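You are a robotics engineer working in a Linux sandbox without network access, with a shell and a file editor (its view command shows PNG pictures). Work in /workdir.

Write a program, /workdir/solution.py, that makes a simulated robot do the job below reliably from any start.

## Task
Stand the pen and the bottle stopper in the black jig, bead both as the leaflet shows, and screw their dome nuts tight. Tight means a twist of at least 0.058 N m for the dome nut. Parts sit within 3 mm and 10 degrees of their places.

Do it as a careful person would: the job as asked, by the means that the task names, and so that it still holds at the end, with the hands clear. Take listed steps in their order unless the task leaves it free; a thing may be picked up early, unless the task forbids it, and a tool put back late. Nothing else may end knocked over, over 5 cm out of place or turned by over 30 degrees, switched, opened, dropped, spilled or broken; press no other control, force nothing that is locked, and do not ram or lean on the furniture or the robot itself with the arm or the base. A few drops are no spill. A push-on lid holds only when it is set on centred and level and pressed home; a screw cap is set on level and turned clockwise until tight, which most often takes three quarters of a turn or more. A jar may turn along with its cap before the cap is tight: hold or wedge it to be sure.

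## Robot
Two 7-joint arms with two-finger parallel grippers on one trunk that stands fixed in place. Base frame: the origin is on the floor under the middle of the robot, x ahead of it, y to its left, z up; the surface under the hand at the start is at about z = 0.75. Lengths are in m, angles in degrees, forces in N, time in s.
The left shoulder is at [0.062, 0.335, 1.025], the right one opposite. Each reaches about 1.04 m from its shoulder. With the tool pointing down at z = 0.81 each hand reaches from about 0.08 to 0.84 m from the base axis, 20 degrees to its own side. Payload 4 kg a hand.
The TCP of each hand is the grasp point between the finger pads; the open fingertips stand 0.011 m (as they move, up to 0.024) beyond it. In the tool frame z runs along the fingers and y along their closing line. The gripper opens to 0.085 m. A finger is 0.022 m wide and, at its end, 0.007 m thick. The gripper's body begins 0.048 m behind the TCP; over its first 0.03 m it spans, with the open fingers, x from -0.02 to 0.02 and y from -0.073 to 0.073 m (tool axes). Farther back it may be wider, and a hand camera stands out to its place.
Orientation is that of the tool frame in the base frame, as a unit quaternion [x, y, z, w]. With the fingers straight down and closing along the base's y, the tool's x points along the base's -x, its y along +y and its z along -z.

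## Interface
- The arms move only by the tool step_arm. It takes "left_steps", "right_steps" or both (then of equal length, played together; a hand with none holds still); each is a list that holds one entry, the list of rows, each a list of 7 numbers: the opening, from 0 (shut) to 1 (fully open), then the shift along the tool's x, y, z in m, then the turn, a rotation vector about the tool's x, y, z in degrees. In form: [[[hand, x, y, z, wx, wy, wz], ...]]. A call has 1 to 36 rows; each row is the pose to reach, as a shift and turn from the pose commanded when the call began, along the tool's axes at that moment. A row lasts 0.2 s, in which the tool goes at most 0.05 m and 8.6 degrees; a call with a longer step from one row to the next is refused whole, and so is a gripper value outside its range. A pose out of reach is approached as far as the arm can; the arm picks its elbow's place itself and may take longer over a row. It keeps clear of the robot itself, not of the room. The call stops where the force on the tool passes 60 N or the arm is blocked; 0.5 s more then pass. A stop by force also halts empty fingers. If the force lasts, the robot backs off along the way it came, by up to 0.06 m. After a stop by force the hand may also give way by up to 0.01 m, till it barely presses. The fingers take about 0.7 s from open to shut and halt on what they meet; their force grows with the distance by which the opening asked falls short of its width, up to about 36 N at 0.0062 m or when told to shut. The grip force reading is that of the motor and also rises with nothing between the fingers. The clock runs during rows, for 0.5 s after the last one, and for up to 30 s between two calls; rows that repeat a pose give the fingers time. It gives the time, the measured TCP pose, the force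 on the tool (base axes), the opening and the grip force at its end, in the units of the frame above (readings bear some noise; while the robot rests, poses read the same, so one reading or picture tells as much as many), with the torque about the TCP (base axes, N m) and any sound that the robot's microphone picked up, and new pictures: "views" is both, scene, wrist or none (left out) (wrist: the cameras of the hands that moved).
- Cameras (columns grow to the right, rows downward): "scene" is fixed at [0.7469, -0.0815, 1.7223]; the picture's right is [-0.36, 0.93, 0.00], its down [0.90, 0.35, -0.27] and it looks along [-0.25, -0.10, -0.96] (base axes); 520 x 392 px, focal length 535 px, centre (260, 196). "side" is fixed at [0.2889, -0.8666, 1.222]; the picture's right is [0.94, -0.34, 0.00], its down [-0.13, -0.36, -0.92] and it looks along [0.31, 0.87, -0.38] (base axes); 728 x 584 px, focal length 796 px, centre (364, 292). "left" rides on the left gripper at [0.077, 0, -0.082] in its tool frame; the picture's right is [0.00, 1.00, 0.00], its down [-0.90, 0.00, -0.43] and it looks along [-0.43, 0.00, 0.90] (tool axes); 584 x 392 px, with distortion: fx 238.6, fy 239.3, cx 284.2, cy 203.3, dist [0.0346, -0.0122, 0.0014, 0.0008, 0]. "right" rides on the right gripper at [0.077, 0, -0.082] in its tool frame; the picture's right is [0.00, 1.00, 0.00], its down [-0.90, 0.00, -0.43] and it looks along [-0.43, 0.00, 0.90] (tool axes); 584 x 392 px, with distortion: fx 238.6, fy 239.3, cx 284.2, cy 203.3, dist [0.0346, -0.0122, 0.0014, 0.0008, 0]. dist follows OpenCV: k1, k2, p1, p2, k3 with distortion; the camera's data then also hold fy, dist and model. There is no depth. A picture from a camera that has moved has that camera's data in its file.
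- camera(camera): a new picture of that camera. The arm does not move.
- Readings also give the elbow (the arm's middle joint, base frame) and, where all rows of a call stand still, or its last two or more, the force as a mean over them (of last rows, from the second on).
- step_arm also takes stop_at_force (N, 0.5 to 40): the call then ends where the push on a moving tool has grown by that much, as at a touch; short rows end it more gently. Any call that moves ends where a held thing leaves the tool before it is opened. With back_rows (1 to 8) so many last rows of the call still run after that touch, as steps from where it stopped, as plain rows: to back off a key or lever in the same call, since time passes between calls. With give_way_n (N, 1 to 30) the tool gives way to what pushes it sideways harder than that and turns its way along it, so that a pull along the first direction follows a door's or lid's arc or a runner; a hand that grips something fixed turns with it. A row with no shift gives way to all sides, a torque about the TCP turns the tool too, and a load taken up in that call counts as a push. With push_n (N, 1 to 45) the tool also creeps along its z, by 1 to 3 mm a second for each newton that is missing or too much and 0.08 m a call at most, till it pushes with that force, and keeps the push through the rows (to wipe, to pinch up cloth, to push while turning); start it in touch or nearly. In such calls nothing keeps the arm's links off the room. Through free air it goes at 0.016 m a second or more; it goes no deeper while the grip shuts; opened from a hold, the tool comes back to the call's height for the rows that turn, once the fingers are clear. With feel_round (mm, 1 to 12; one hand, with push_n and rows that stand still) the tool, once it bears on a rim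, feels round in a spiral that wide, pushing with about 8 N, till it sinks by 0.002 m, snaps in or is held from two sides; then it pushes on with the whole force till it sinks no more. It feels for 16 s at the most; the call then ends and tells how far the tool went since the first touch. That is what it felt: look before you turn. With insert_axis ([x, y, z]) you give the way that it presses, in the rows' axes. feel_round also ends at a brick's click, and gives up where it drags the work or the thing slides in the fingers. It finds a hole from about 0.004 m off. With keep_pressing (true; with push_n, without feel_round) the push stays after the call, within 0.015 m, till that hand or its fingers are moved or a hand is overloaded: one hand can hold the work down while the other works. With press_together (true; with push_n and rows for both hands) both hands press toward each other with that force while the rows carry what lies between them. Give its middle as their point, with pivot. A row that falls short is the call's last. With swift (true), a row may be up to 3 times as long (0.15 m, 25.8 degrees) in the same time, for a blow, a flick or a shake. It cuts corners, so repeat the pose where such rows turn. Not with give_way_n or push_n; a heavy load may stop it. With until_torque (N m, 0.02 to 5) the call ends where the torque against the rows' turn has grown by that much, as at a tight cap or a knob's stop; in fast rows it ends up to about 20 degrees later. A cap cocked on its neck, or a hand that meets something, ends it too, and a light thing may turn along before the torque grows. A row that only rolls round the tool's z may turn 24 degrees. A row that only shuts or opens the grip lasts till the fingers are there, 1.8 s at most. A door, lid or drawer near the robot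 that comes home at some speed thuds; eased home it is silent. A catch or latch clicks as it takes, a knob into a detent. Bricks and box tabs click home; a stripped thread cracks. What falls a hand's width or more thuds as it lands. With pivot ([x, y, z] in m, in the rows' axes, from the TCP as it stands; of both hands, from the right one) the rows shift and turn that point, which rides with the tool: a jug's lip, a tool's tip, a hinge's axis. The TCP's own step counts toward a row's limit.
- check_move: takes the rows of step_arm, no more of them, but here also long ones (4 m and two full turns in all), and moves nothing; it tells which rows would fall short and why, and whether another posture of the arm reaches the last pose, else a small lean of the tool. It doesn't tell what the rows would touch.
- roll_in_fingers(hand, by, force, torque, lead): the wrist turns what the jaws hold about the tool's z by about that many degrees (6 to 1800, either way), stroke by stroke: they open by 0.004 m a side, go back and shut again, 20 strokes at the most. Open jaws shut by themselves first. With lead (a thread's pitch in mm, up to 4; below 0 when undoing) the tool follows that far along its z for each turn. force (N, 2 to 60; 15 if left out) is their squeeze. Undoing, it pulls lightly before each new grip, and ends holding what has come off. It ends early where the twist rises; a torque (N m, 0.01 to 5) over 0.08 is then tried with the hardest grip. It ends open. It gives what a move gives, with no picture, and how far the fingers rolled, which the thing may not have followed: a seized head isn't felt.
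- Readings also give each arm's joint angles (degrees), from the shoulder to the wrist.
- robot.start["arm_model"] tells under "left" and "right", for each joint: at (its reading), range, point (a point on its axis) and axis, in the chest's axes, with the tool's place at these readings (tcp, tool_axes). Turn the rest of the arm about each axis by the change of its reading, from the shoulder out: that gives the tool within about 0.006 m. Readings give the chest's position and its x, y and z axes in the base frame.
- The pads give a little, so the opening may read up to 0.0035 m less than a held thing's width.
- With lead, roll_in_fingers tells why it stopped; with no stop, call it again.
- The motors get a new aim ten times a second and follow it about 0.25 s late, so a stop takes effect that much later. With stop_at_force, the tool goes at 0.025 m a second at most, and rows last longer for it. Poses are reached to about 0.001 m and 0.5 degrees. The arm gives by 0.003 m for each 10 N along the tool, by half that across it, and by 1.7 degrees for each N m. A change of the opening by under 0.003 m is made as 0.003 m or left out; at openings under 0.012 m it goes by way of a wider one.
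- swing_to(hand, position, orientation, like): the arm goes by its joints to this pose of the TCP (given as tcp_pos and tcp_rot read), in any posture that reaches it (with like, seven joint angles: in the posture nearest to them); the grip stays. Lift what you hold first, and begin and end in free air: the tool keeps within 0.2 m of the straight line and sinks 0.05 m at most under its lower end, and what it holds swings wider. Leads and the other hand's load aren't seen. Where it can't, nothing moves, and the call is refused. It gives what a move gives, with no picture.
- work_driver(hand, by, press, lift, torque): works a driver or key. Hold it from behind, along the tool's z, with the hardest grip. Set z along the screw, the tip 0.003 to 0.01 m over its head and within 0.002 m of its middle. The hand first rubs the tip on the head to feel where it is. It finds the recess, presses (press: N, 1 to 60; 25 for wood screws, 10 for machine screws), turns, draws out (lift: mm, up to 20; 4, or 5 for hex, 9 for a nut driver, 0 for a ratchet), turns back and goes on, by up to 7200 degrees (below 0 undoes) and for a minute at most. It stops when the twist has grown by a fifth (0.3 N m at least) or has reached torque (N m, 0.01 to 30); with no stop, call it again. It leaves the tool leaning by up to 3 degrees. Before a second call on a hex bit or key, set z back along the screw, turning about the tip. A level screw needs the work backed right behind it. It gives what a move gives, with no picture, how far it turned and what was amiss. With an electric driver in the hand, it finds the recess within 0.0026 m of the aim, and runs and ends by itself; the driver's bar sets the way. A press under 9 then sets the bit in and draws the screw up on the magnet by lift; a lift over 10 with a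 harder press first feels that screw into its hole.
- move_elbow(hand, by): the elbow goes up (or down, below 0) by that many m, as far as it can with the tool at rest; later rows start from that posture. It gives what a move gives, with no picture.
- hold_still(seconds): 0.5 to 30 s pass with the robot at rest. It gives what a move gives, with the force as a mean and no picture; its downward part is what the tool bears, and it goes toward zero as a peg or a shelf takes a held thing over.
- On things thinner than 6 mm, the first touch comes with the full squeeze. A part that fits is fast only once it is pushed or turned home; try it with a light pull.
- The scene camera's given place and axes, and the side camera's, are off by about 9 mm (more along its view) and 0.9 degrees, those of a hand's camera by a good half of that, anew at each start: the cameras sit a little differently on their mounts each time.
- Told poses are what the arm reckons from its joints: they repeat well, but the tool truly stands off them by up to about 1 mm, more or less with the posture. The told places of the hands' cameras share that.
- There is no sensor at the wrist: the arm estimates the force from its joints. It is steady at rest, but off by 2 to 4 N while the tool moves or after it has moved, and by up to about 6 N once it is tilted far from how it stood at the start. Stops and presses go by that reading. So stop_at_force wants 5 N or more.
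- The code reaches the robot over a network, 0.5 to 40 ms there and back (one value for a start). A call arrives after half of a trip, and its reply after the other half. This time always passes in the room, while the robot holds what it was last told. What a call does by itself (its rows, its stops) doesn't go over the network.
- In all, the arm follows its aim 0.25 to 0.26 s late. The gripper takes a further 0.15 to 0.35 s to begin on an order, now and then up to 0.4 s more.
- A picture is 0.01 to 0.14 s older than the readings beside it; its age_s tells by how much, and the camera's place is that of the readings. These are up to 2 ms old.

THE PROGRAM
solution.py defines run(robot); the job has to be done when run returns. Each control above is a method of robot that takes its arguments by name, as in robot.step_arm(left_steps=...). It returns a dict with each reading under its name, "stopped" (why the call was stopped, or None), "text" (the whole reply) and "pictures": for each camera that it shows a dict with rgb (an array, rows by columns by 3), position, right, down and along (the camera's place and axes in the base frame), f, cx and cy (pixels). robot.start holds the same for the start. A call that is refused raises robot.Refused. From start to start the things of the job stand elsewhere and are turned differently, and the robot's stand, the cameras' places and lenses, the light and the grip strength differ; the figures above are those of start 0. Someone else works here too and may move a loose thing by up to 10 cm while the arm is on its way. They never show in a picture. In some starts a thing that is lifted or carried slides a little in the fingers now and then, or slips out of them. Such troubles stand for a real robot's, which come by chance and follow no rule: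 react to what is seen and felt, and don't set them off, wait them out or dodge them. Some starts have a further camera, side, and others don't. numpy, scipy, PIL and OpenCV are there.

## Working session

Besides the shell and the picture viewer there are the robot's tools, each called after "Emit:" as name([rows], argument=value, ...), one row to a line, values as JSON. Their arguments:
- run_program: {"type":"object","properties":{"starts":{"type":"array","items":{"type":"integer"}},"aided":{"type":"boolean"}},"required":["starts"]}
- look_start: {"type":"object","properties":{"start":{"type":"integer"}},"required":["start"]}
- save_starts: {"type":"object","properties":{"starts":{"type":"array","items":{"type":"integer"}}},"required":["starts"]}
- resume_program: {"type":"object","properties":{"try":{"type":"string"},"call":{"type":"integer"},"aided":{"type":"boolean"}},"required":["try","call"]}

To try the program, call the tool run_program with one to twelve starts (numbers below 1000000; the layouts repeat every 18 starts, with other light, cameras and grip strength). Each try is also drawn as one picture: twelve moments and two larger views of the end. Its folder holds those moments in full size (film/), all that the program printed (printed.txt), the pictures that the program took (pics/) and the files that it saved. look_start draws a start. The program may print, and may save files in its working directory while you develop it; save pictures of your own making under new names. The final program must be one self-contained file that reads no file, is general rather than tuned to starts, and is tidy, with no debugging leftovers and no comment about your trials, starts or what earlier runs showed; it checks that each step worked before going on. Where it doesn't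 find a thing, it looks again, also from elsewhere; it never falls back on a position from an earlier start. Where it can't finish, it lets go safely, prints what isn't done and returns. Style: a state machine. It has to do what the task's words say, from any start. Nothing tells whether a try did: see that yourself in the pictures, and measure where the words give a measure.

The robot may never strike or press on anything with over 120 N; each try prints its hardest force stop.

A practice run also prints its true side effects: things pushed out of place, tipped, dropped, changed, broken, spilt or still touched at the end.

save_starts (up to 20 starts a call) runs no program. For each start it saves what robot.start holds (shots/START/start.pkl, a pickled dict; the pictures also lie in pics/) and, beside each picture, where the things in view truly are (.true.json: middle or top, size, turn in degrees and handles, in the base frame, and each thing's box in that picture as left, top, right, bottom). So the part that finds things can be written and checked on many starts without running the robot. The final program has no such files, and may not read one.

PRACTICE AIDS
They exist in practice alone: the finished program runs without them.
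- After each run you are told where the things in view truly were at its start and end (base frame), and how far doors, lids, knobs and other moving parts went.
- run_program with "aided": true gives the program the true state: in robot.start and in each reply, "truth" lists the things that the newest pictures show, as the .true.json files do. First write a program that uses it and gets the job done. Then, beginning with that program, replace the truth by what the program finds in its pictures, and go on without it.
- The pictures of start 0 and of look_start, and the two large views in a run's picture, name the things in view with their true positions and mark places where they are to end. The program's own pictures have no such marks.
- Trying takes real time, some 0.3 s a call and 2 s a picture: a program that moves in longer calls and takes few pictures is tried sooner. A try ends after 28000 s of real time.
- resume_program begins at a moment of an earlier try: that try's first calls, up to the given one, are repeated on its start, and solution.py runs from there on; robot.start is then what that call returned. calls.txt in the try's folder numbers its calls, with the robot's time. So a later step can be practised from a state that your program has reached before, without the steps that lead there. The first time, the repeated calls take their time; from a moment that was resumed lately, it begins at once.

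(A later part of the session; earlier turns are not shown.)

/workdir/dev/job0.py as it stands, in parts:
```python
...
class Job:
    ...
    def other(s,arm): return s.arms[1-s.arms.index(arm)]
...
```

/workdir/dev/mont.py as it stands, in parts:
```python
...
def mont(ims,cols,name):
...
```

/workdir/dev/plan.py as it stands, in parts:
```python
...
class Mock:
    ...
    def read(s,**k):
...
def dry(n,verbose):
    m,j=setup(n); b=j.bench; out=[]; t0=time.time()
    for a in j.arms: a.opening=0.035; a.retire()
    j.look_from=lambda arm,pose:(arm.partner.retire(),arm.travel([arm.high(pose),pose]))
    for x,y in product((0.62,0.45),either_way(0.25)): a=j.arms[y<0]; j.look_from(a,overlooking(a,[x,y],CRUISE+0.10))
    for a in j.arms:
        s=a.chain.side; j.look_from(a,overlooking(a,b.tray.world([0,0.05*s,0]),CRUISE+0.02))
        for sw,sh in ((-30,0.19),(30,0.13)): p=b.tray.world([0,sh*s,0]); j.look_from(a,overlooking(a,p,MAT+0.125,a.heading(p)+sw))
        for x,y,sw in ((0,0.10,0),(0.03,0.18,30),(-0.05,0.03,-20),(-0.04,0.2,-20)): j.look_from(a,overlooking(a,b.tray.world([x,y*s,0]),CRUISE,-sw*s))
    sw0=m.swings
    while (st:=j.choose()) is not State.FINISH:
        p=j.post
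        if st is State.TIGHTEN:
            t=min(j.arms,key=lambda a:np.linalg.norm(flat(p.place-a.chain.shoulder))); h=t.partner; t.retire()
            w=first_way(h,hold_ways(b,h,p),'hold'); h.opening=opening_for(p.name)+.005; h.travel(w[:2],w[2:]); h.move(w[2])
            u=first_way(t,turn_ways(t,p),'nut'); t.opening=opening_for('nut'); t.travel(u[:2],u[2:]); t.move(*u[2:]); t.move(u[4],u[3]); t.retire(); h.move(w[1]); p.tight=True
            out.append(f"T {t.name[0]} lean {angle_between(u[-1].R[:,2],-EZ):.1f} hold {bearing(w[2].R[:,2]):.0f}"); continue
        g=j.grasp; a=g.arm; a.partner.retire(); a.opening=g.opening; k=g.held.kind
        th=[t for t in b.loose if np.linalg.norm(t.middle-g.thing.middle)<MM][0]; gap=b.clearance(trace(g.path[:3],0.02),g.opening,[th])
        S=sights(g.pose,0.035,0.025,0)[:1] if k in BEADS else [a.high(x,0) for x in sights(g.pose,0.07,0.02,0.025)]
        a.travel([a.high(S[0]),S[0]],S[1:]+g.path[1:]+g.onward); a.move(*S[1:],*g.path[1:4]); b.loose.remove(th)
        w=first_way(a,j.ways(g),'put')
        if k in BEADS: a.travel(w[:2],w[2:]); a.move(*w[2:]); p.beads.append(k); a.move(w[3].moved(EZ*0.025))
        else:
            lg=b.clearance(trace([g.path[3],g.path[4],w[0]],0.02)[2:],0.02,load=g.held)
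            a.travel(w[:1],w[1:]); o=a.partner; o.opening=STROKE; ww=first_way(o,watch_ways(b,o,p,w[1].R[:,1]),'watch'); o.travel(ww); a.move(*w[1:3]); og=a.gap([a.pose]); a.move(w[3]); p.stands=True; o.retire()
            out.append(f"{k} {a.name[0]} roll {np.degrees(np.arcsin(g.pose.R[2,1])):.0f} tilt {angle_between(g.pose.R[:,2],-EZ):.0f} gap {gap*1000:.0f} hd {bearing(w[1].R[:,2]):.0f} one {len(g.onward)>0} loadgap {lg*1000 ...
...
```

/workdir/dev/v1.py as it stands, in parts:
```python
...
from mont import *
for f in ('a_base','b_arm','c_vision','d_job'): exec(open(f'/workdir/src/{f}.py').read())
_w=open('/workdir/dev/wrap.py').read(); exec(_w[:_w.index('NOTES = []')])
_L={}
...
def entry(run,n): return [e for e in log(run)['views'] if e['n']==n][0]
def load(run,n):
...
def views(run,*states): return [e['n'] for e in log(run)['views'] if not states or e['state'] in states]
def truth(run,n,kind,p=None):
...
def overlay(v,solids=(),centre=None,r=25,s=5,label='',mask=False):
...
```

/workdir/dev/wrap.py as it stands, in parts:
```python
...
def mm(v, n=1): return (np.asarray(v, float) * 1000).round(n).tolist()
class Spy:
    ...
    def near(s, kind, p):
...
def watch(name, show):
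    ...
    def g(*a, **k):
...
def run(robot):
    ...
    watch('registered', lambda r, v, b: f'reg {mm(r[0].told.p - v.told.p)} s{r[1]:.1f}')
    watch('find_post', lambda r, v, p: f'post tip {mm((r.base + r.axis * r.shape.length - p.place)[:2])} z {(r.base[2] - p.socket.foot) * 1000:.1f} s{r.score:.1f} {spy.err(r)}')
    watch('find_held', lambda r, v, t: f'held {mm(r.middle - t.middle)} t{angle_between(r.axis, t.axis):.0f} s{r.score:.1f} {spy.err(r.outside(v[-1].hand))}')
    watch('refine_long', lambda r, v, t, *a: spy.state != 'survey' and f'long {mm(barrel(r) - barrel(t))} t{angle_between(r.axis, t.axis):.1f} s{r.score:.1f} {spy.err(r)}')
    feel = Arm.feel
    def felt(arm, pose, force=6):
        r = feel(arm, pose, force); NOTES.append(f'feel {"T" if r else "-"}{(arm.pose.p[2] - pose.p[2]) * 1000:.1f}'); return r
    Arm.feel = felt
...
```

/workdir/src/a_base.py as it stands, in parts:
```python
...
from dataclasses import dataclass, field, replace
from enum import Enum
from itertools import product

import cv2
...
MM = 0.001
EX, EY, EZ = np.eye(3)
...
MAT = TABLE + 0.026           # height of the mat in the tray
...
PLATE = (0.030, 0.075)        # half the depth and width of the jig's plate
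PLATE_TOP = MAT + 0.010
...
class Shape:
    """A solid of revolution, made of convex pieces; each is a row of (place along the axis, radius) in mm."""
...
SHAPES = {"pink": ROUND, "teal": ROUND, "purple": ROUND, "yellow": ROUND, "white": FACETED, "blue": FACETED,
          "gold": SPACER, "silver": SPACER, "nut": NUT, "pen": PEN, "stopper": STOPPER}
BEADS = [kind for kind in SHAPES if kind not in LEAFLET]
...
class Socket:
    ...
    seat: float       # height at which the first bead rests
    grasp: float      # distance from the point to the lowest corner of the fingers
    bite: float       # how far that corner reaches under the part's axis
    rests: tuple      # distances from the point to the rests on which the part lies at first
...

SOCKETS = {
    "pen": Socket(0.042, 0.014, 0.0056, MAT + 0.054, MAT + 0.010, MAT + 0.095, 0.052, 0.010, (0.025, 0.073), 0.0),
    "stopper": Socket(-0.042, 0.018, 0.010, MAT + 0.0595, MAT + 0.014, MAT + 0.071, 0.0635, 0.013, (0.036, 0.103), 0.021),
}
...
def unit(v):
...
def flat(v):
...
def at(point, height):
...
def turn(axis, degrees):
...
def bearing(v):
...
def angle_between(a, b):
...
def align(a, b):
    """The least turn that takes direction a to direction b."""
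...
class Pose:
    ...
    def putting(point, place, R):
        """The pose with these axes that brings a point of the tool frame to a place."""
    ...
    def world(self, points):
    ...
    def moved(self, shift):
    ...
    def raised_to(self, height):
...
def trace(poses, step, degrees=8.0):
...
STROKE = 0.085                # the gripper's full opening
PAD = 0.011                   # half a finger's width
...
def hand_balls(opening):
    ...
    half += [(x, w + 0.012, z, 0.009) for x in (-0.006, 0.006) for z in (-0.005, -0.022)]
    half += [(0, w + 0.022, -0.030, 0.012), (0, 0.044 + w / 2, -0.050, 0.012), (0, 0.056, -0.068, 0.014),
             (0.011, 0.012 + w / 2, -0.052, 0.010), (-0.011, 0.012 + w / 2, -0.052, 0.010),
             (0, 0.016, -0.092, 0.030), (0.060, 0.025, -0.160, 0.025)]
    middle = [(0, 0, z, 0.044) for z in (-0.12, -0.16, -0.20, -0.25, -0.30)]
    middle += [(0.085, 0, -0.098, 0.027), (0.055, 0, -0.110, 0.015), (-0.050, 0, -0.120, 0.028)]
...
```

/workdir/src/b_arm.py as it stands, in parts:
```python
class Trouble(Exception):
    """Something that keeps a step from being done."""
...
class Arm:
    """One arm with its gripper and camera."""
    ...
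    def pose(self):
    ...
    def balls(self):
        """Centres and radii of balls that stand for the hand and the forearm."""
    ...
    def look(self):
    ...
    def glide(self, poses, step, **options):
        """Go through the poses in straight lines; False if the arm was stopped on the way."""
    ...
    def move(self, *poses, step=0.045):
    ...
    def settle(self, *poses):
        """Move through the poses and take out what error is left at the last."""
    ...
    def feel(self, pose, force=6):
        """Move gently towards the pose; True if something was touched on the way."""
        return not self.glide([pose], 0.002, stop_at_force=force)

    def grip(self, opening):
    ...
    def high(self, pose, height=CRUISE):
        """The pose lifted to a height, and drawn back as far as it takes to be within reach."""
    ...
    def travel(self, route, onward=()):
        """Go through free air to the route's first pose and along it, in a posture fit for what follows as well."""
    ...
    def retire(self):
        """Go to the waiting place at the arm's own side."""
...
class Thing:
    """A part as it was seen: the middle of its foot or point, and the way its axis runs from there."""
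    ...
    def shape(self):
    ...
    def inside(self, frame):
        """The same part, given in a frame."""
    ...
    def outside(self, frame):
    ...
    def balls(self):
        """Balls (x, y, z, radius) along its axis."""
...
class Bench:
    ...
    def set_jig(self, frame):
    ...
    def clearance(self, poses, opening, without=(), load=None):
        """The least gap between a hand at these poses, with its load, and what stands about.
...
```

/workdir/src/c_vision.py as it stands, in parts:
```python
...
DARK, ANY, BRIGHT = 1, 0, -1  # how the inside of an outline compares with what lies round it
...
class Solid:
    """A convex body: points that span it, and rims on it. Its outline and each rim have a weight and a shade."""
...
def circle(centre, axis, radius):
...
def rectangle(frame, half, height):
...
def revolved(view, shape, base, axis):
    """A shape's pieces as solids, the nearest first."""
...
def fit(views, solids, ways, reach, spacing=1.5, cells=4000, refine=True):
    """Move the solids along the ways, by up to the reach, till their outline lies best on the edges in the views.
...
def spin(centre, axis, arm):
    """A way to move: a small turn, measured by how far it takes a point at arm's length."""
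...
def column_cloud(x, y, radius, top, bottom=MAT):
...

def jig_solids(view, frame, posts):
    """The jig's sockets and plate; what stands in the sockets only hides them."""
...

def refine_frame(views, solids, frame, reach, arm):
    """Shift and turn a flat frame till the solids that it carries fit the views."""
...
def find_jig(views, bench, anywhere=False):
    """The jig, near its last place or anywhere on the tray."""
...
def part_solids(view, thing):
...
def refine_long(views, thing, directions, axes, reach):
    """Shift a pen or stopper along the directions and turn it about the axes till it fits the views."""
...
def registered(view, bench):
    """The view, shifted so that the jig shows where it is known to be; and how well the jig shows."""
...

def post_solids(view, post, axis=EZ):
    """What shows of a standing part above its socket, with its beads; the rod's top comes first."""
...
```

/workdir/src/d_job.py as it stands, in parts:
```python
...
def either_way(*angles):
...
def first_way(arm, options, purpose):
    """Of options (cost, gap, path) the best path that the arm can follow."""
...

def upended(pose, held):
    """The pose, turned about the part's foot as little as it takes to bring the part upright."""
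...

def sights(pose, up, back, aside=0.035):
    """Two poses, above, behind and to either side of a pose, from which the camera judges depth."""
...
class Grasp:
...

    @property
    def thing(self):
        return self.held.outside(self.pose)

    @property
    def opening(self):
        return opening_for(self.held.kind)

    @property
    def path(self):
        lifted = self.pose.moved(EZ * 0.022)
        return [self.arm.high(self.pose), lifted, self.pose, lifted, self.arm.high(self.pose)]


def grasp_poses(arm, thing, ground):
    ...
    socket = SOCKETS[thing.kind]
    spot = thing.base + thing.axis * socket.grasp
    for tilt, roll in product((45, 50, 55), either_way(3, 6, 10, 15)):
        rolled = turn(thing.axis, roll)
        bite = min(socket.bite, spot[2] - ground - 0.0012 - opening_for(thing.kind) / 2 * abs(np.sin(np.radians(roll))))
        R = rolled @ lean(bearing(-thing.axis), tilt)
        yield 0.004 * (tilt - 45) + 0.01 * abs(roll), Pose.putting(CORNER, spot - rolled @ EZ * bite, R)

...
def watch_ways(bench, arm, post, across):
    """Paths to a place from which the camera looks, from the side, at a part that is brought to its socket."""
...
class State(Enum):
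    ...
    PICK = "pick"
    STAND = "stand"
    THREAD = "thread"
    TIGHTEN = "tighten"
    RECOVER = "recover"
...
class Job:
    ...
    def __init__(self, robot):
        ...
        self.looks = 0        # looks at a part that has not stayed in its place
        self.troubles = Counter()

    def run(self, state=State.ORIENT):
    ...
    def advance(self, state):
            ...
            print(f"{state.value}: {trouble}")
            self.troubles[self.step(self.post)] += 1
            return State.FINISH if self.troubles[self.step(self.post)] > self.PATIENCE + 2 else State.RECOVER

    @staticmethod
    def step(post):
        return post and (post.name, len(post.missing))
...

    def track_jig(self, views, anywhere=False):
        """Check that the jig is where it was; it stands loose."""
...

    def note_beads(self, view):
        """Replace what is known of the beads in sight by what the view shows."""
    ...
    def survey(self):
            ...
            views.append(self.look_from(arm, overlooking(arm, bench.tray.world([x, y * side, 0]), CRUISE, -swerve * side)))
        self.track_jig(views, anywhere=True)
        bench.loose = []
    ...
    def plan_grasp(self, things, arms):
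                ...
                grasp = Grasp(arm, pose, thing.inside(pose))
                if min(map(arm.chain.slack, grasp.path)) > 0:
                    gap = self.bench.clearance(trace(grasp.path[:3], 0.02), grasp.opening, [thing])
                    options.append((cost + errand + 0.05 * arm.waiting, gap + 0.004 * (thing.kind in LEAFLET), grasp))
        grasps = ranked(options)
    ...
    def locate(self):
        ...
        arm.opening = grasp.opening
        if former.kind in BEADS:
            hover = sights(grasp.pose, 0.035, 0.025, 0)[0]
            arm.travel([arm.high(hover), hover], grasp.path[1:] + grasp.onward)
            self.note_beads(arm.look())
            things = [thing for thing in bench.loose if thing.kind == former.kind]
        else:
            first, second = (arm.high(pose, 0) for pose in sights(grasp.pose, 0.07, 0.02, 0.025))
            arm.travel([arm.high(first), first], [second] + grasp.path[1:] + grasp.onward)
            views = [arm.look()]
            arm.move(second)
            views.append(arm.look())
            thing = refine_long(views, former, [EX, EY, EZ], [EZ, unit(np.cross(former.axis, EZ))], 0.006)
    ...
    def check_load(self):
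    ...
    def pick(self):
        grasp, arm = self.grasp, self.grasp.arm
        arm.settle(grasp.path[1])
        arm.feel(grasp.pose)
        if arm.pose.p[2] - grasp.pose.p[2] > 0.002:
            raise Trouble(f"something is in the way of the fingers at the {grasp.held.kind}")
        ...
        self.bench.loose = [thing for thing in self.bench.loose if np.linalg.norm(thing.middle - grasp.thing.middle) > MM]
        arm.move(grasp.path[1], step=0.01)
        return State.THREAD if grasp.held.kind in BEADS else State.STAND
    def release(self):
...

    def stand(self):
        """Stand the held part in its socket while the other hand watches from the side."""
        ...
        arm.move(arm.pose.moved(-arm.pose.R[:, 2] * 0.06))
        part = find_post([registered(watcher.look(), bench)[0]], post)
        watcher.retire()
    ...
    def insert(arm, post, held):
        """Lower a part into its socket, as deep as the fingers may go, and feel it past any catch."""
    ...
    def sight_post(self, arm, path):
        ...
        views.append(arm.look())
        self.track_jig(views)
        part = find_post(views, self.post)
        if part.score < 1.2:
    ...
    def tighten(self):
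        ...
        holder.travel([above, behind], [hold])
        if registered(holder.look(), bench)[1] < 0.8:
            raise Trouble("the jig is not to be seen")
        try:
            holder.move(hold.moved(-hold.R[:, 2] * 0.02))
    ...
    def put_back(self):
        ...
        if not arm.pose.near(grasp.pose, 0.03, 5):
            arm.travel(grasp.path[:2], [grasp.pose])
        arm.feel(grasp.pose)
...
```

View /workdir/v/a.png

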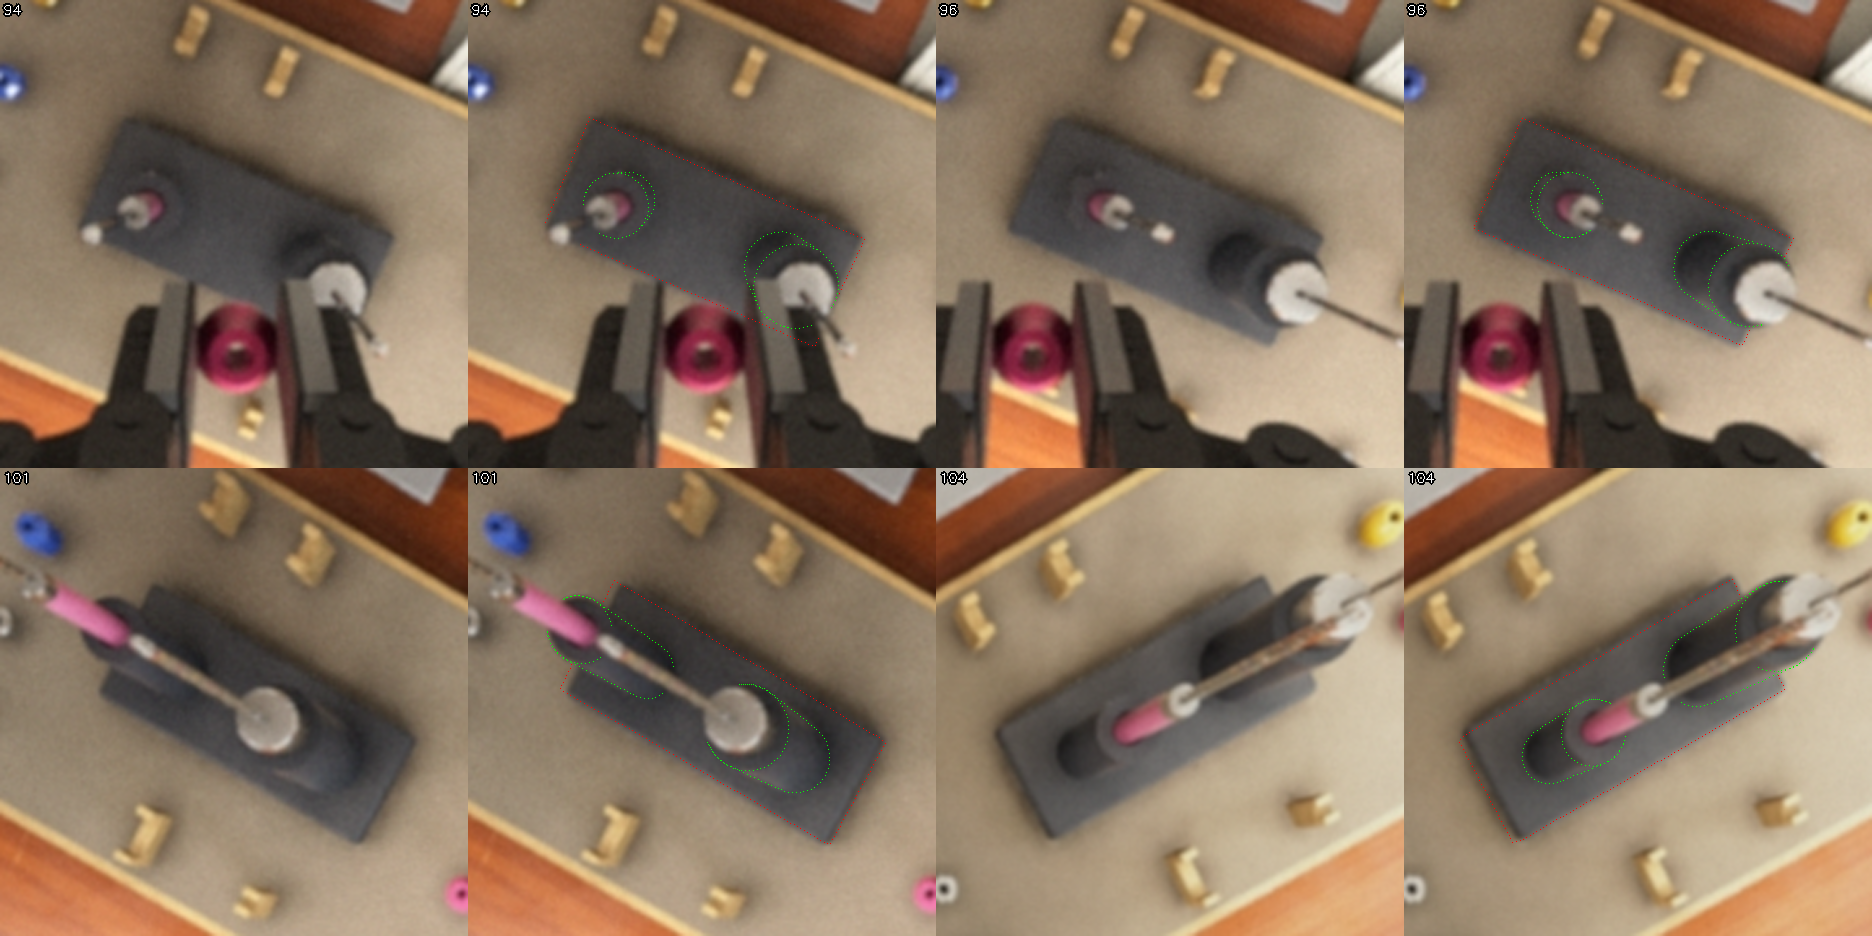

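```bash
cd /workdir && cat > dev/ed.py <<'E'
def sub(f,*pairs):
    p=f'/workdir/src/{f}.py'; s=open(p).read()
    for a,b in zip(pairs[::2],pairs[1::2]):
        assert s.count(a)==1,(s.count(a),a)
        s=s.replace(a,b)
    open(p,'w').write(s)
def between(f,a,b,new):
    p=f'/workdir/src/{f}.py'; s=open(p).read(); assert s.count(a)==1,(s.count(a),a)
    i=s.index(a); j=s.index(b,i+1) if b else len(s)
    open(p,'w').write(s[:i]+new+s[j:])
E
python - <<'E'
exec(open('/workdir/dev/ed.py').read())
sub('a_base','''    half += [(0, w + 0.022, -0.030, 0.012), (0, 0.044 + w / 2, -0.050, 0.012), (0, 0.056, -0.068, 0.014),
             (0.011, 0.012 + w / 2, -0.052, 0.010), (-0.011, 0.012 + w / 2, -0.052, 0.010),
             (0, 0.016, -0.092, 0.030), (0.060, 0.025, -0.160, 0.025)]
''','''    half += [(x, y, z, 0.012) for x in (-0.006, 0.006)
             for y, z in ((w + 0.022, -0.030), (0.044 + w / 2, -0.046), (0.050 + w / 3, -0.060), (0.056, -0.074))]
    half += [(0.011, 0.012 + w / 2, -0.052, 0.010), (-0.011, 0.012 + w / 2, -0.052, 0.010),
             (0, 0.016, -0.092, 0.030), (0.060, 0.025, -0.160, 0.025)]
''',"    grasp: float      # distance from the point to the lowest corner of the fingers\n    bite: float       # how far that corner reaches under the part's axis",
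"    grasp: float      # distance from the point to the foremost edge of the fingers\n    bite: float       # how far the fingers reach under the lying part's axis",
"MAT + 0.095, 0.052,","MAT + 0.095, 0.0365,","MAT + 0.071, 0.0635,","MAT + 0.071, 0.0485,")
sub('b_arm','''        return not self.glide([pose], 0.002, stop_at_force=force)
''','''        way = unit(pose.p - self.pose.p)
        return not self.glide([pose], 0.002, stop_at_force=force) or (pose.p - self.pose.p) @ way > 1.2 * MM
''')
between('c_vision','def jig_solids','def refine_frame','''def stack_solids(view, post, axis=EZ):
    """The beads of a standing part and what shows of its body above the socket."""
    socket, solids = post.socket, []
    point, height, sunk = at(post.place, socket.foot), socket.seat - socket.foot, (socket.top - socket.foot) / MM
    for kind in post.beads:
        if kind != "nut":
            solids = revolved(view, replace(SHAPES[kind], bore=0), point + axis * height, axis) + solids
            height += SHAPES[kind].length
    body = Shape(tuple(((max(a, sunk), r), end) for (a, r), end in SHAPES[post.name].pieces[:-1] if end[0] > sunk))
    return solids + revolved(view, body, point, axis)


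def jig_solids(view, frame, posts):
    """What stands in the jig, its sockets and its plate."""
    posts = [replace(post, place=frame.world([0, post.socket.side, 0])) for post in posts]
    solids = []
    for post in sorted(posts, key=lambda post: np.linalg.norm(post.place - view.pose.p)):
        socket, top = post.socket, at(post.place, post.socket.top)
        rims = [(circle(top, EZ, socket.radius), 0.25, ANY)]
        if post.stands:
            solids += stack_solids(view, post)
        else:
            rims.append((circle(top, EZ, socket.bore), 3.0, DARK))
        solids.append(Solid(column_cloud(*top[:2], socket.radius, socket.top, PLATE_TOP), rims, 0.5))
    return solids + [Solid(np.vstack([rectangle(frame, PLATE, MAT), rectangle(frame, PLATE, PLATE_TOP)]), shade=DARK)]


''')
between('c_vision','def post_solids',None,'''def top_solids(view, post, axis):
    """The nut of a standing part or, while there is none, its bare rod with the glint on its tip."""
    point, length = at(post.place, post.socket.foot), SHAPES[post.name].length
    if "nut" in post.beads:
        return part_solids(view, Thing("nut", point + axis * (length - 0.004), axis))
    tip, rod = point + axis * (length - 0.001), Shape(((((post.seat - point[2]) / MM, 2), (length / MM, 2)),))
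    return [Solid(circle(tip, view.pose.p - tip, 0.002), weight=3.0, shade=BRIGHT), *revolved(view, rod, point, axis)]


def find_post(views, post):
    """A standing part as it truly leans and sits in its socket. One view alone doesn't show a lean towards it."""
    point, length = at(post.place, post.socket.foot), SHAPES[post.name].length
    line = unit(flat(point - views[0].pose.p))
    leans = np.array([np.cross(EZ, line), line])[:len(views)]
    ways = [EZ, *(spin(point, np.cross(EZ, way), length) for way in leans)]
    shifts, score = fit(views, lambda view: top_solids(view, post, EZ) + stack_solids(view, post), ways, 0.006)
    axis = unit(shifts[1:] @ leans + EZ * length)
    shift, _ = fit(views, lambda view: top_solids(view, post, axis), leans, 0.0012)
    return Thing(post.name, point + shift @ leans + EZ * shifts[0], axis, score)
''')
sub('d_job','''    spot = thing.base + thing.axis * socket.grasp
    for tilt, roll in product((45, 50, 55), either_way(3, 6, 10, 15)):
        rolled = turn(thing.axis, roll)
''','''    for tilt, roll in product((45, 40, 50, 35), either_way(3, 6, 9, 12, 15)):
        spot = thing.base + thing.axis * (socket.grasp + 2 * PAD * np.cos(np.radians(tilt)))
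        rolled = turn(thing.axis, roll)
''',"yield 0.004 * (tilt - 45) + 0.01 * abs(roll)","yield 0.004 * abs(tilt - 45) + 0.01 * abs(roll)",
'''        self.track_jig(views)
        part = find_post''','''        part = find_post''',
'''        arm.feel(grasp.pose)
        if arm.pose.p[2] - grasp.pose.p[2] > 0.002:''','''        if arm.feel(grasp.pose) and arm.pose.p[2] - grasp.pose.p[2] > 0.002:''')
between('d_job','    def track_jig','    def note_beads','''    def note_jig(self, views):
        """Find the jig, first near its last place and then anywhere; it stands loose."""
        frame, score = find_jig(views, self.bench) if self.bench.jig else (None, 0)
        if score < 1.5:
            frame, score = find_jig(views, self.bench, anywhere=True)
        if score < 1.1:
            raise Trouble("the jig is not to be seen")
        self.bench.set_jig(frame)

''')
sub('d_job',"self.track_jig(views, anywhere=True)","self.note_jig(views)")
between('d_job','    def stand(self)','    @staticmethod\n    def insert','''    def watch(self, arm):
        """A view from an arm that is set by the jig in it."""
        view, score = registered(arm.look(), self.bench)
        if score < 0.9:
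            raise Trouble("the jig is not to be seen")
        return view

    def stand(self):
        """Stand the held part in its socket while the other hand watches from the side."""
        post, grasp, arm, watcher = self.post, self.grasp, self.grasp.arm, self.grasp.arm.partner
        path = first_way(arm, self.ways(grasp), "the socket")
        arm.travel(path[:1], path[1:])
        self.check_load()
        watcher.opening = STROKE
        watcher.travel(first_way(watcher, watch_ways(self.bench, watcher, post, path[1].R[:, 1]), "watch the socket"))
        over = self.aim(path[1].moved(EZ * 0.008))
        try:
            self.insert(arm, post, grasp.held)
        except Trouble:
            arm.glide([arm.pose.raised_to(over.p[2])], 0.004, stop_at_force=10)
            raise
        self.release()
        post.stands = True
        return State.SEAT

    def aim(self, over):
        """Bring the held part upright over its socket, by what the other hand sees of it."""
        post, grasp, arm = self.post, self.grasp, self.grasp.arm
        arm.settle(over)
        for _ in range(4):
            self.check_load()
            hand = arm.pose
            seen = refine_long([self.watch(arm.partner)], grasp.held.outside(hand), hand.R.T[::2], [hand.R[:, 1]], 0.012)
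            if seen.score < 1.0:
                raise Trouble(f"the {post.name} is not to be seen in the fingers")
            grasp.held = seen.inside(hand)
            over = Pose.putting(grasp.held.base, at(post.place, post.socket.top + 0.008), align(seen.axis, EZ) @ hand.R)
            arm.settle(over)
            if np.linalg.norm(flat(seen.base - post.place)) < 0.002 and angle_between(seen.axis, EZ) < 3:
                return over
        raise Trouble(f"the {post.name} doesn't come to hang straight")

    def seat(self):
        """See that the part that was let go stands at its full depth; else take it once more and press it home."""
        post, grasp, arm = self.post, self.grasp, self.grasp.arm
        for _ in range(3):
            inserted = arm.pose
            arm.move(inserted.moved(-inserted.R[:, 2] * 0.06))
            part = find_post([self.watch(arm.partner)], post)
            proud = part.base[2] - post.socket.foot
            if part.score < 1.2:
                post.stands = False
                raise Trouble(f"the {post.name} doesn't stand")
            if proud < 0.0018:
                break
            arm.settle(inserted.moved(EZ * proud))
            arm.grip(0)
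            self.insert(arm, post, part.inside(arm.pose))
            self.release()
        arm.partner.retire()
        return State.CHOOSE

''')
sub('d_job','    STAND = "stand"\n','    STAND = "stand"\n    SEAT = "seat"\n','''        if registered(holder.look(), bench)[1] < 0.8:
            raise Trouble("the jig is not to be seen")
''','''        self.watch(holder)
''')
between('d_job','def upended','def sights','')
E
cat > dev/t15.py <<'E'
exec(open('/workdir/dev/v1.py').read())
for run,c in (('018_start4',[.645,-.12,0]),('018_start17',[.695,.08,0])):
  for n in views(run,'survey','thread','stand'):
    v,j=load(run,n); b=j.bench; b.tray=b.tray or Pose(np.array(c)-EX*.003,np.eye(3)); b.set_jig(Pose(np.array(c),np.eye(3))); t=time.time()
    if entry(run,n)['state']=='survey':
        F,s=find_jig([v],b); G,s2=find_jig([v],b,True); b.set_jig(b.jig.moved([0.02,0.03,0])); print(n,mm(F.p-c),round(bearing(F.R[:,0]),1),round(s,1),'|',mm(G.p-c),round(bearing(G.R[:,0]),1),round(s2,1),'false',round(find_jig([v],b)[1],1),round(time.time()-t,1))
    elif entry(run,n)['state']=='stand':
        w,s=registered(v,b); p=find_post([w],j.post); b.set_jig(b.jig.moved([0.02,0.03,0])); print(n,'reg',mm(w.told.p-v.told.p),round(s,1),'false',round(registered(v,b)[1],1),'post',j.post.name,j.post.stands,round(p.score,1),mm(p.base[2]-j.post.socket.foot),truth(run,n,j.post.name)['centre'])
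run='018_start4'; N=views(run,'thread')
for a,c in zip(N[::2],N[1::2]):
    v,j=load(run,a); w,_=load(run,c); p=find_post([v,w],j.post); print(mm(p.base+p.axis*p.shape.length-[.645,-.078,.946]),round(p.score,1)); j.post.place=j.post.place+[0.01,0.02,0]; print(' false',find_post([v,w],j.post).score)
E
python dev/t15.py; (python dev/plan.py 0 3 4 > /tmp/p1.txt 2>&1 &  python dev/plan.py 17 8 12 > /tmp/p2.txt 2>&1; wait); cat /tmp/p1.txt /tmp/p2.txt
```

```text
25 [0.5, -1.0, 0.0] -0.3 1.8 | [0.4, -1.0, 0.0] -0.4 1.8 false 0.2 0.9
28 [0.4, -1.6, 0.0] -0.1 2.4 | [0.4, -1.7, 0.0] -0.0 2.4 false 0.6 1.0
46 reg [-1.1, -0.3, -0.5] 2.6 false 0.1 post pen False 0.9 0.8 [0.648, -0.078, 0.927]
52 reg [-1.1, -0.3, -0.4] 2.0 false 0.3 post pen True 2.0 4.5 [0.645, -0.078, 0.866]
70 reg [-1.2, -0.7, 0.1] 1.8 false 0.1 post stopper False 0.7 -4.9 [0.646, -0.164, 0.919]
73 reg [-1.2, -0.6, -0.0] 1.7 false 0.1 post stopper False 0.6 -5.8 [0.644, -0.163, 0.907]
79 reg [-1.2, -0.5, -0.1] 1.2 false 0.2 post stopper True 2.1 2.8 [0.645, -0.163, 0.858]
101 [-0.1, -0.7, 0.0] -0.1 1.4 | [-0.0, -0.8, 0.0] -0.0 1.4 false 0.4 1.3
104 [0.8, -2.0, 0.0] 0.5 1.3 | [0.9, -2.1, 0.0] 0.4 1.3 false 0.6 1.1
25 [-1.6, -0.1, 0.0] 0.3 2.1 | [-1.7, -0.0, 0.0] 0.3 2.1 false 0.2 0.8
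28 [-1.1, 1.3, 0.0] 0.3 2.4 | [-1.1, 1.2, 0.0] 0.3 2.4 false 0.5 0.8
40 [-2.6, -0.8, 0.0] 0.2 2.2 | [-2.6, -0.8, 0.0] 0.3 2.2 false 0.3 0.9
45 [-0.2, 1.4, 0.0] 0.2 2.4 | [-0.3, 1.5, 0.0] 0.2 2.4 false 0.5 1.2
[0.2, -0.2, -3.1] 2.3
 false 0.11677958815758165
[0.2, -0.5, -2.4] 2.5
 false 0.09775493967481949
0 t 383 swings 9 26 margin 8 15s
    pen r roll 6 tilt 35 gap 8 hd 40 one True loadgap 43 watch -65 0.14 og 5
    stopper r roll 12 tilt 41 gap 13 hd 33 one True loadgap 62 watch -57 0.14 og 7 ['T r lean 0.0 hold -30', 'T r lean 0.0 hold -10']
3 t 379 swings 8 24 margin 7 14s
    pen r roll 6 tilt 35 gap 8 hd 36 one True loadgap 46 watch -54 0.14 og 5
    stopper r roll 12 tilt 46 gap 11 hd 29 one True loadgap 62 watch -61 0.14 og 7 ['T r lean 4.5 hold -30', 'T r lean 0.0 hold -10']
4 t 370 swings 8 22 margin 15 13s
    pen r roll 6 tilt 35 gap 8 hd 34 one True loadgap 43 watch -56 0.14 og 5
    stopper r roll 12 tilt 46 gap 11 hd 27 one True loadgap 61 watch -63 0.14 og 7 ['T r lean 0.0 hold -40', 'T r lean 0.0 hold -10']
17 t 374 swings 10 24 margin 7 13s
    pen r roll 9 tilt 36 gap 6 hd 46 one True loadgap 52 watch -44 0.14 og 5
    stopper r roll 12 tilt 46 gap 11 hd 40 one True loadgap 63 watch -50 0.14 og 7 ['T l lean 0.0 hold 20', 'T l lean 2.5 hold 30']
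8 t 387 swings 10 27 margin 10 12s
    pen r roll 6 tilt 35 gap 8 hd 43 one True loadgap 52 watch -47 0.14 og 5
    stopper r roll 12 tilt 46 gap 11 hd 37 one True loadgap 63 watch -53 0.14 og 7 ['T l lean 1.5 hold 20', 'T r lean 4.5 hold -10']
12 Traceback (most recent call last):
  File "/workdir/dev/plan.py", line 64, in <module>
    try: dry(n,len(sys.argv)==2)
         ~~~^^^^^^^^^^^^^^^^^^^^
  File "/workdir/dev/plan.py", line 53, in dry
    a.travel([a.high(S[0]),S[0]],S[1:]+g.path[1:]+g.onward); a.move(*S[1:],*g.path[1:4]); b.loose.remove(th)
    ~~~~~~~~^^^^^^^^^^^^^^^^^^^^^^^^^^^^^^^^^^^^^^^^^^^^^^^
  File "<string>", line 179, in travel
Trouble: the left arm finds no way to its place
```

```bash
cd /workdir && cat > dev/t15.py <<'E'
exec(open('/workdir/dev/v1.py').read())
run='018_start4'; ims=[]
for n in (52,79):
    v,j=load(run,n); b=j.bench; b.set_jig(Pose(np.array([.645,-.12,0]),np.eye(3))); w,s=registered(v,b)
    for p in b.posts.values():
        if p.stands:
            ims.append(overlay(w,[],at(p.place,0.885),70,4,str(n))); ims.append(overlay(w,[top_solids(w,p,EZ)+stack_solids(w,p)],at(p.place,0.885),70,4,str(n)))
mont(ims,3,'/workdir/v/a.png')
E
python dev/t15.py
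```

```text
(no output)
```

View /workdir/v/a.png

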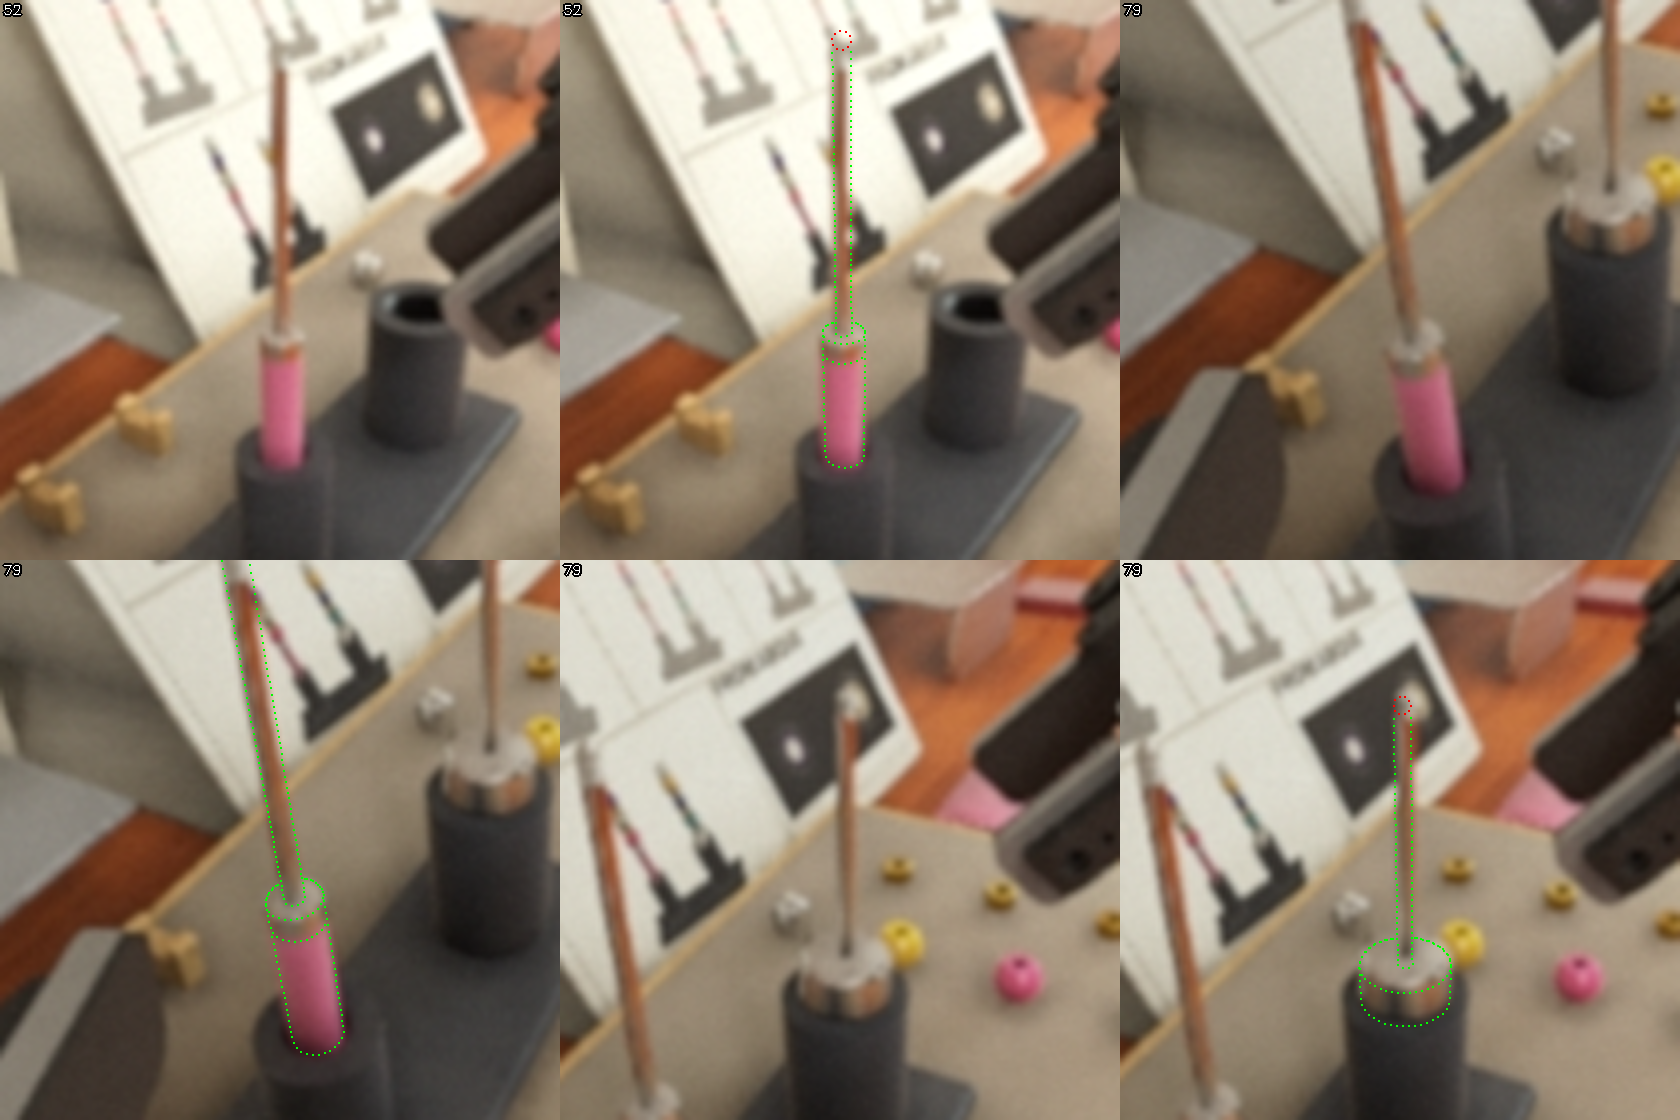

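```bash
cd /workdir && python - <<'E'
exec(open('/workdir/dev/ed.py').read())
between('c_vision','def find_post',None,'''def find_post(views, post):
    """A standing part as it truly leans in its socket. One view alone doesn't show a lean towards it."""
    point, length = at(post.place, post.socket.foot), SHAPES[post.name].length
    line = unit(flat(point - views[0].pose.p))
    leans = np.array([np.cross(EZ, line), line])[:len(views)]
    ways = [EZ, *(spin(point, np.cross(EZ, way), length) for way in leans)]
    shifts, score = fit(views, lambda view: top_solids(view, post, EZ) + stack_solids(view, post), ways,
                        [0.003] + [0.006] * len(leans))
    axis = unit(shifts[1:] @ leans + EZ * length)
    shift, _ = fit(views, lambda view: top_solids(view, post, axis), leans, 0.0012)
    return Thing(post.name, point + shift @ leans, axis, score)


def proudness(view, part):
    """How far a standing part's collar shows above its place."""
    collar = Shape(part.shape.pieces[2:3])
    return fit([view], lambda view: revolved(view, collar, part.base + EZ * 0.005, part.axis), [EZ], 0.008)[0][0] + 0.005
''')
sub('d_job','''            part = find_post([self.watch(arm.partner)], post)
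            proud = part.base[2] - post.socket.foot
''','''            view = self.watch(arm.partner)
            part = find_post([view], post)
            proud = proudness(view, part)
''','part.inside(arm.pose))','part.moved(EZ * proud).inside(arm.pose))',
'''    @property
    def path(self):
        lifted = self.pose.moved(EZ * 0.022)
        return [self.arm.high(self.pose), lifted, self.pose, lifted, self.arm.high(self.pose)]
''','''    @property
    def lifted(self):
        return self.pose.moved(EZ * 0.022)

    @cached_property
    def hovers(self):
        """Poses from which the part is looked at before it is taken."""
        poses = sights(self.pose, 0.035, 0.025, 0)[:1] if self.held.kind in BEADS else sights(self.pose, 0.07, 0.02, 0.025)
        return [self.arm.high(pose, 0) for pose in poses]

    @cached_property
    def path(self):
        return [self.arm.high(self.hovers[0]), *self.hovers, self.lifted, self.pose, self.lifted, self.arm.high(self.lifted)]
''','''                if min(map(arm.chain.slack, grasp.path)) > 0:
                    gap = self.bench.clearance(trace(grasp.path[:3], 0.02), grasp.opening, [thing])
''','''                if min(map(arm.chain.slack, (pose, grasp.lifted))) > 0:
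                    gap = self.bench.clearance(trace(grasp.path[:-2], 0.02), grasp.opening, [thing])
                    cost += 0.2 * sum(other.arm is arm and other.pose.near(pose, 0.02, 10) for other in self.failed)
''','''        if former.kind in BEADS:
            hover = sights(grasp.pose, 0.035, 0.025, 0)[0]
            arm.travel([arm.high(hover), hover], grasp.path[1:] + grasp.onward)
            self.note_beads(arm.look())
''','''        arm.travel(grasp.path[:2], grasp.path[2:] + grasp.onward)
        views = [arm.look()]
        if former.kind in BEADS:
            self.note_beads(views[0])
''','''            first, second = (arm.high(pose, 0) for pose in sights(grasp.pose, 0.07, 0.02, 0.025))
            arm.travel([arm.high(first), first], [second] + grasp.path[1:] + grasp.onward)
            views = [arm.look()]
            arm.move(second)
''','''            arm.move(grasp.hovers[1])
''','arm.settle(grasp.path[1])','arm.settle(grasp.lifted)','arm.move(grasp.path[1], step=0.01)','arm.move(grasp.lifted, step=0.01)',
'arm.travel(grasp.path[:2], [grasp.pose])','arm.travel([arm.high(grasp.lifted), grasp.lifted], [grasp.pose])',
'''        self.troubles = Counter()
''','''        self.failed = []      # grasps that came to nothing
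        self.troubles = Counter()
''','''            self.troubles[self.step(self.post)] += 1
''','''            self.troubles[self.step(self.post)] += 1
            if state in (State.LOCATE, State.PICK):
                self.failed.append(self.grasp)
''')
sub('a_base','from enum import Enum\n','from enum import Enum\nfrom functools import cached_property\n')
s=open('/workdir/dev/plan.py').read()
a=s.index("        S=sights("); b=s.index("        w=first_way(a,j.ways")
s=s[:a]+"        a.travel(g.path[:2],g.path[2:]+g.onward); a.move(*g.path[2:-1]); b.loose.remove(th)\n"+s[b:]
s=s.replace("trace(g.path[:3],0.02)","trace(g.path[:-2],0.02)").replace("[g.path[3],g.path[4],w[0]]","[*g.path[-2:],w[0]]").replace("og=a.gap([a.pose]); ","og=(np.linalg.norm(a.balls()[0][:,None]-o.balls()[0],axis=2)-a.balls()[1][:,None]-o.balls()[1]).min(); ")
open('/workdir/dev/plan.py','w').write(s)
s=open('/workdir/dev/wrap.py').read()
s=s.replace(" z {(r.base[2] - p.socket.foot) * 1000:.1f} s"," s").replace("    feel = Arm.feel\n","    watch('proudness', lambda r, *a: f'proud {r * 1000:.1f}')\n    feel = Arm.feel\n").replace('''{"T" if r else "-"}{(arm''','''{"T" if r else "f"}{(arm''')
open('/workdir/dev/wrap.py','w').write(s)
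E
cat > dev/t15.py <<'E'
exec(open('/workdir/dev/v1.py').read())
run='018_start4'; ims=[]
for n in (52,70,73,79):
    v,j=load(run,n); b=j.bench; b.set_jig(Pose(np.array([.645,-.12,0]),np.eye(3))); w,s=registered(v,b)
    for p in b.posts.values():
        if p.stands: t=find_post([w],p); print(n,p.name,t.score,proudness(w,t))
E
python dev/t15.py; (python dev/plan.py 0 1 6 > /tmp/p1.txt 2>&1 &  python dev/plan.py 17 9 12 > /tmp/p2.txt 2>&1; wait); cat /tmp/p1.txt /tmp/p2.txt
```

```text
52 pen 1.9608801670562779 -0.00012083795165101878
70 pen 2.189751743421449 0.0008887000606690168
73 pen 2.215708847739675 0.0009298372457072481
79 pen 2.1414737245004574 0.0005032944844562551
79 stopper 2.1173324078979214 0.0026871397316934114
0 Traceback (most recent call last):
  File "/workdir/dev/plan.py", line 63, in <module>
    try: dry(n,len(sys.argv)==2)
         ~~~^^^^^^^^^^^^^^^^^^^^
  File "/workdir/dev/plan.py", line 57, in dry
    a.travel(w[:1],w[1:]); o=a.partner; o.opening=STROKE; ww=first_way(o,watch_ways(b,o,p,w[1].R[:,1]),'watch'); o.travel(ww); a.move(*w[1:3]); og=(np.linalg.norm(a.balls()[0][:,None]-o.balls()[0],axis=2)-a.balls()[1][:,None]-o.balls()[1]).min(); a.move(w[3]); p.stands=True; o.retire()
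                                                             ~~~~~~~~~^^^^^^^^^^^^^^^^^^^^^^^^^^^^^^^^^^^^^^^^^
  File "<string>", line 25, in first_way
Trouble: the left arm has no way to watch

1 t 382 swings 12 24 margin 8 14s
    pen r roll 6 tilt 35 gap 8 hd 47 one True loadgap 43 watch -58 0.14 og 71
    stopper r roll 9 tilt 36 gap 10 hd 41 one True loadgap 62 watch -64 0.14 og 66 ['T l lean 0.0 hold 20', 'T r lean 0.0 hold -10']
6 t 389 swings 12 26 margin 10 13s
    pen r roll 6 tilt 35 gap 8 hd 41 one True loadgap 43 watch -49 0.14 og 52
    stopper r roll 12 tilt 46 gap 11 hd 35 one True loadgap 63 watch -55 0.14 og 46 ['T l lean 0.0 hold 20', 'T r lean 0.0 hold -10']
17 t 374 swings 10 24 margin 7 12s
    pen r roll 9 tilt 36 gap 6 hd 46 one True loadgap 52 watch -44 0.14 og 52
    stopper r roll 12 tilt 46 gap 11 hd 40 one True loadgap 63 watch -50 0.14 og 46 ['T l lean 0.0 hold 20', 'T l lean 2.5 hold 30']
9 t 367 swings 9 21 margin 8 14s
    pen r roll 6 tilt 35 gap 8 hd 36 one True loadgap 43 watch -54 0.14 og 52
    stopper r roll 12 tilt 46 gap 11 hd 28 one True loadgap 61 watch -62 0.14 og 46 ['T r lean 0.0 hold -40', 'T r lean 0.0 hold -10']
12 t 370 swings 12 22 margin 9 14s
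    pen r roll 6 tilt 35 gap 8 hd 51 one True loadgap 43 watch -54 0.14 og 71
    stopper r roll 9 tilt 36 gap 10 hd 45 one True loadgap 62 watch -60 0.14 og 66 ['T l lean 0.0 hold 20', 'T l lean 0.0 hold 30']
```

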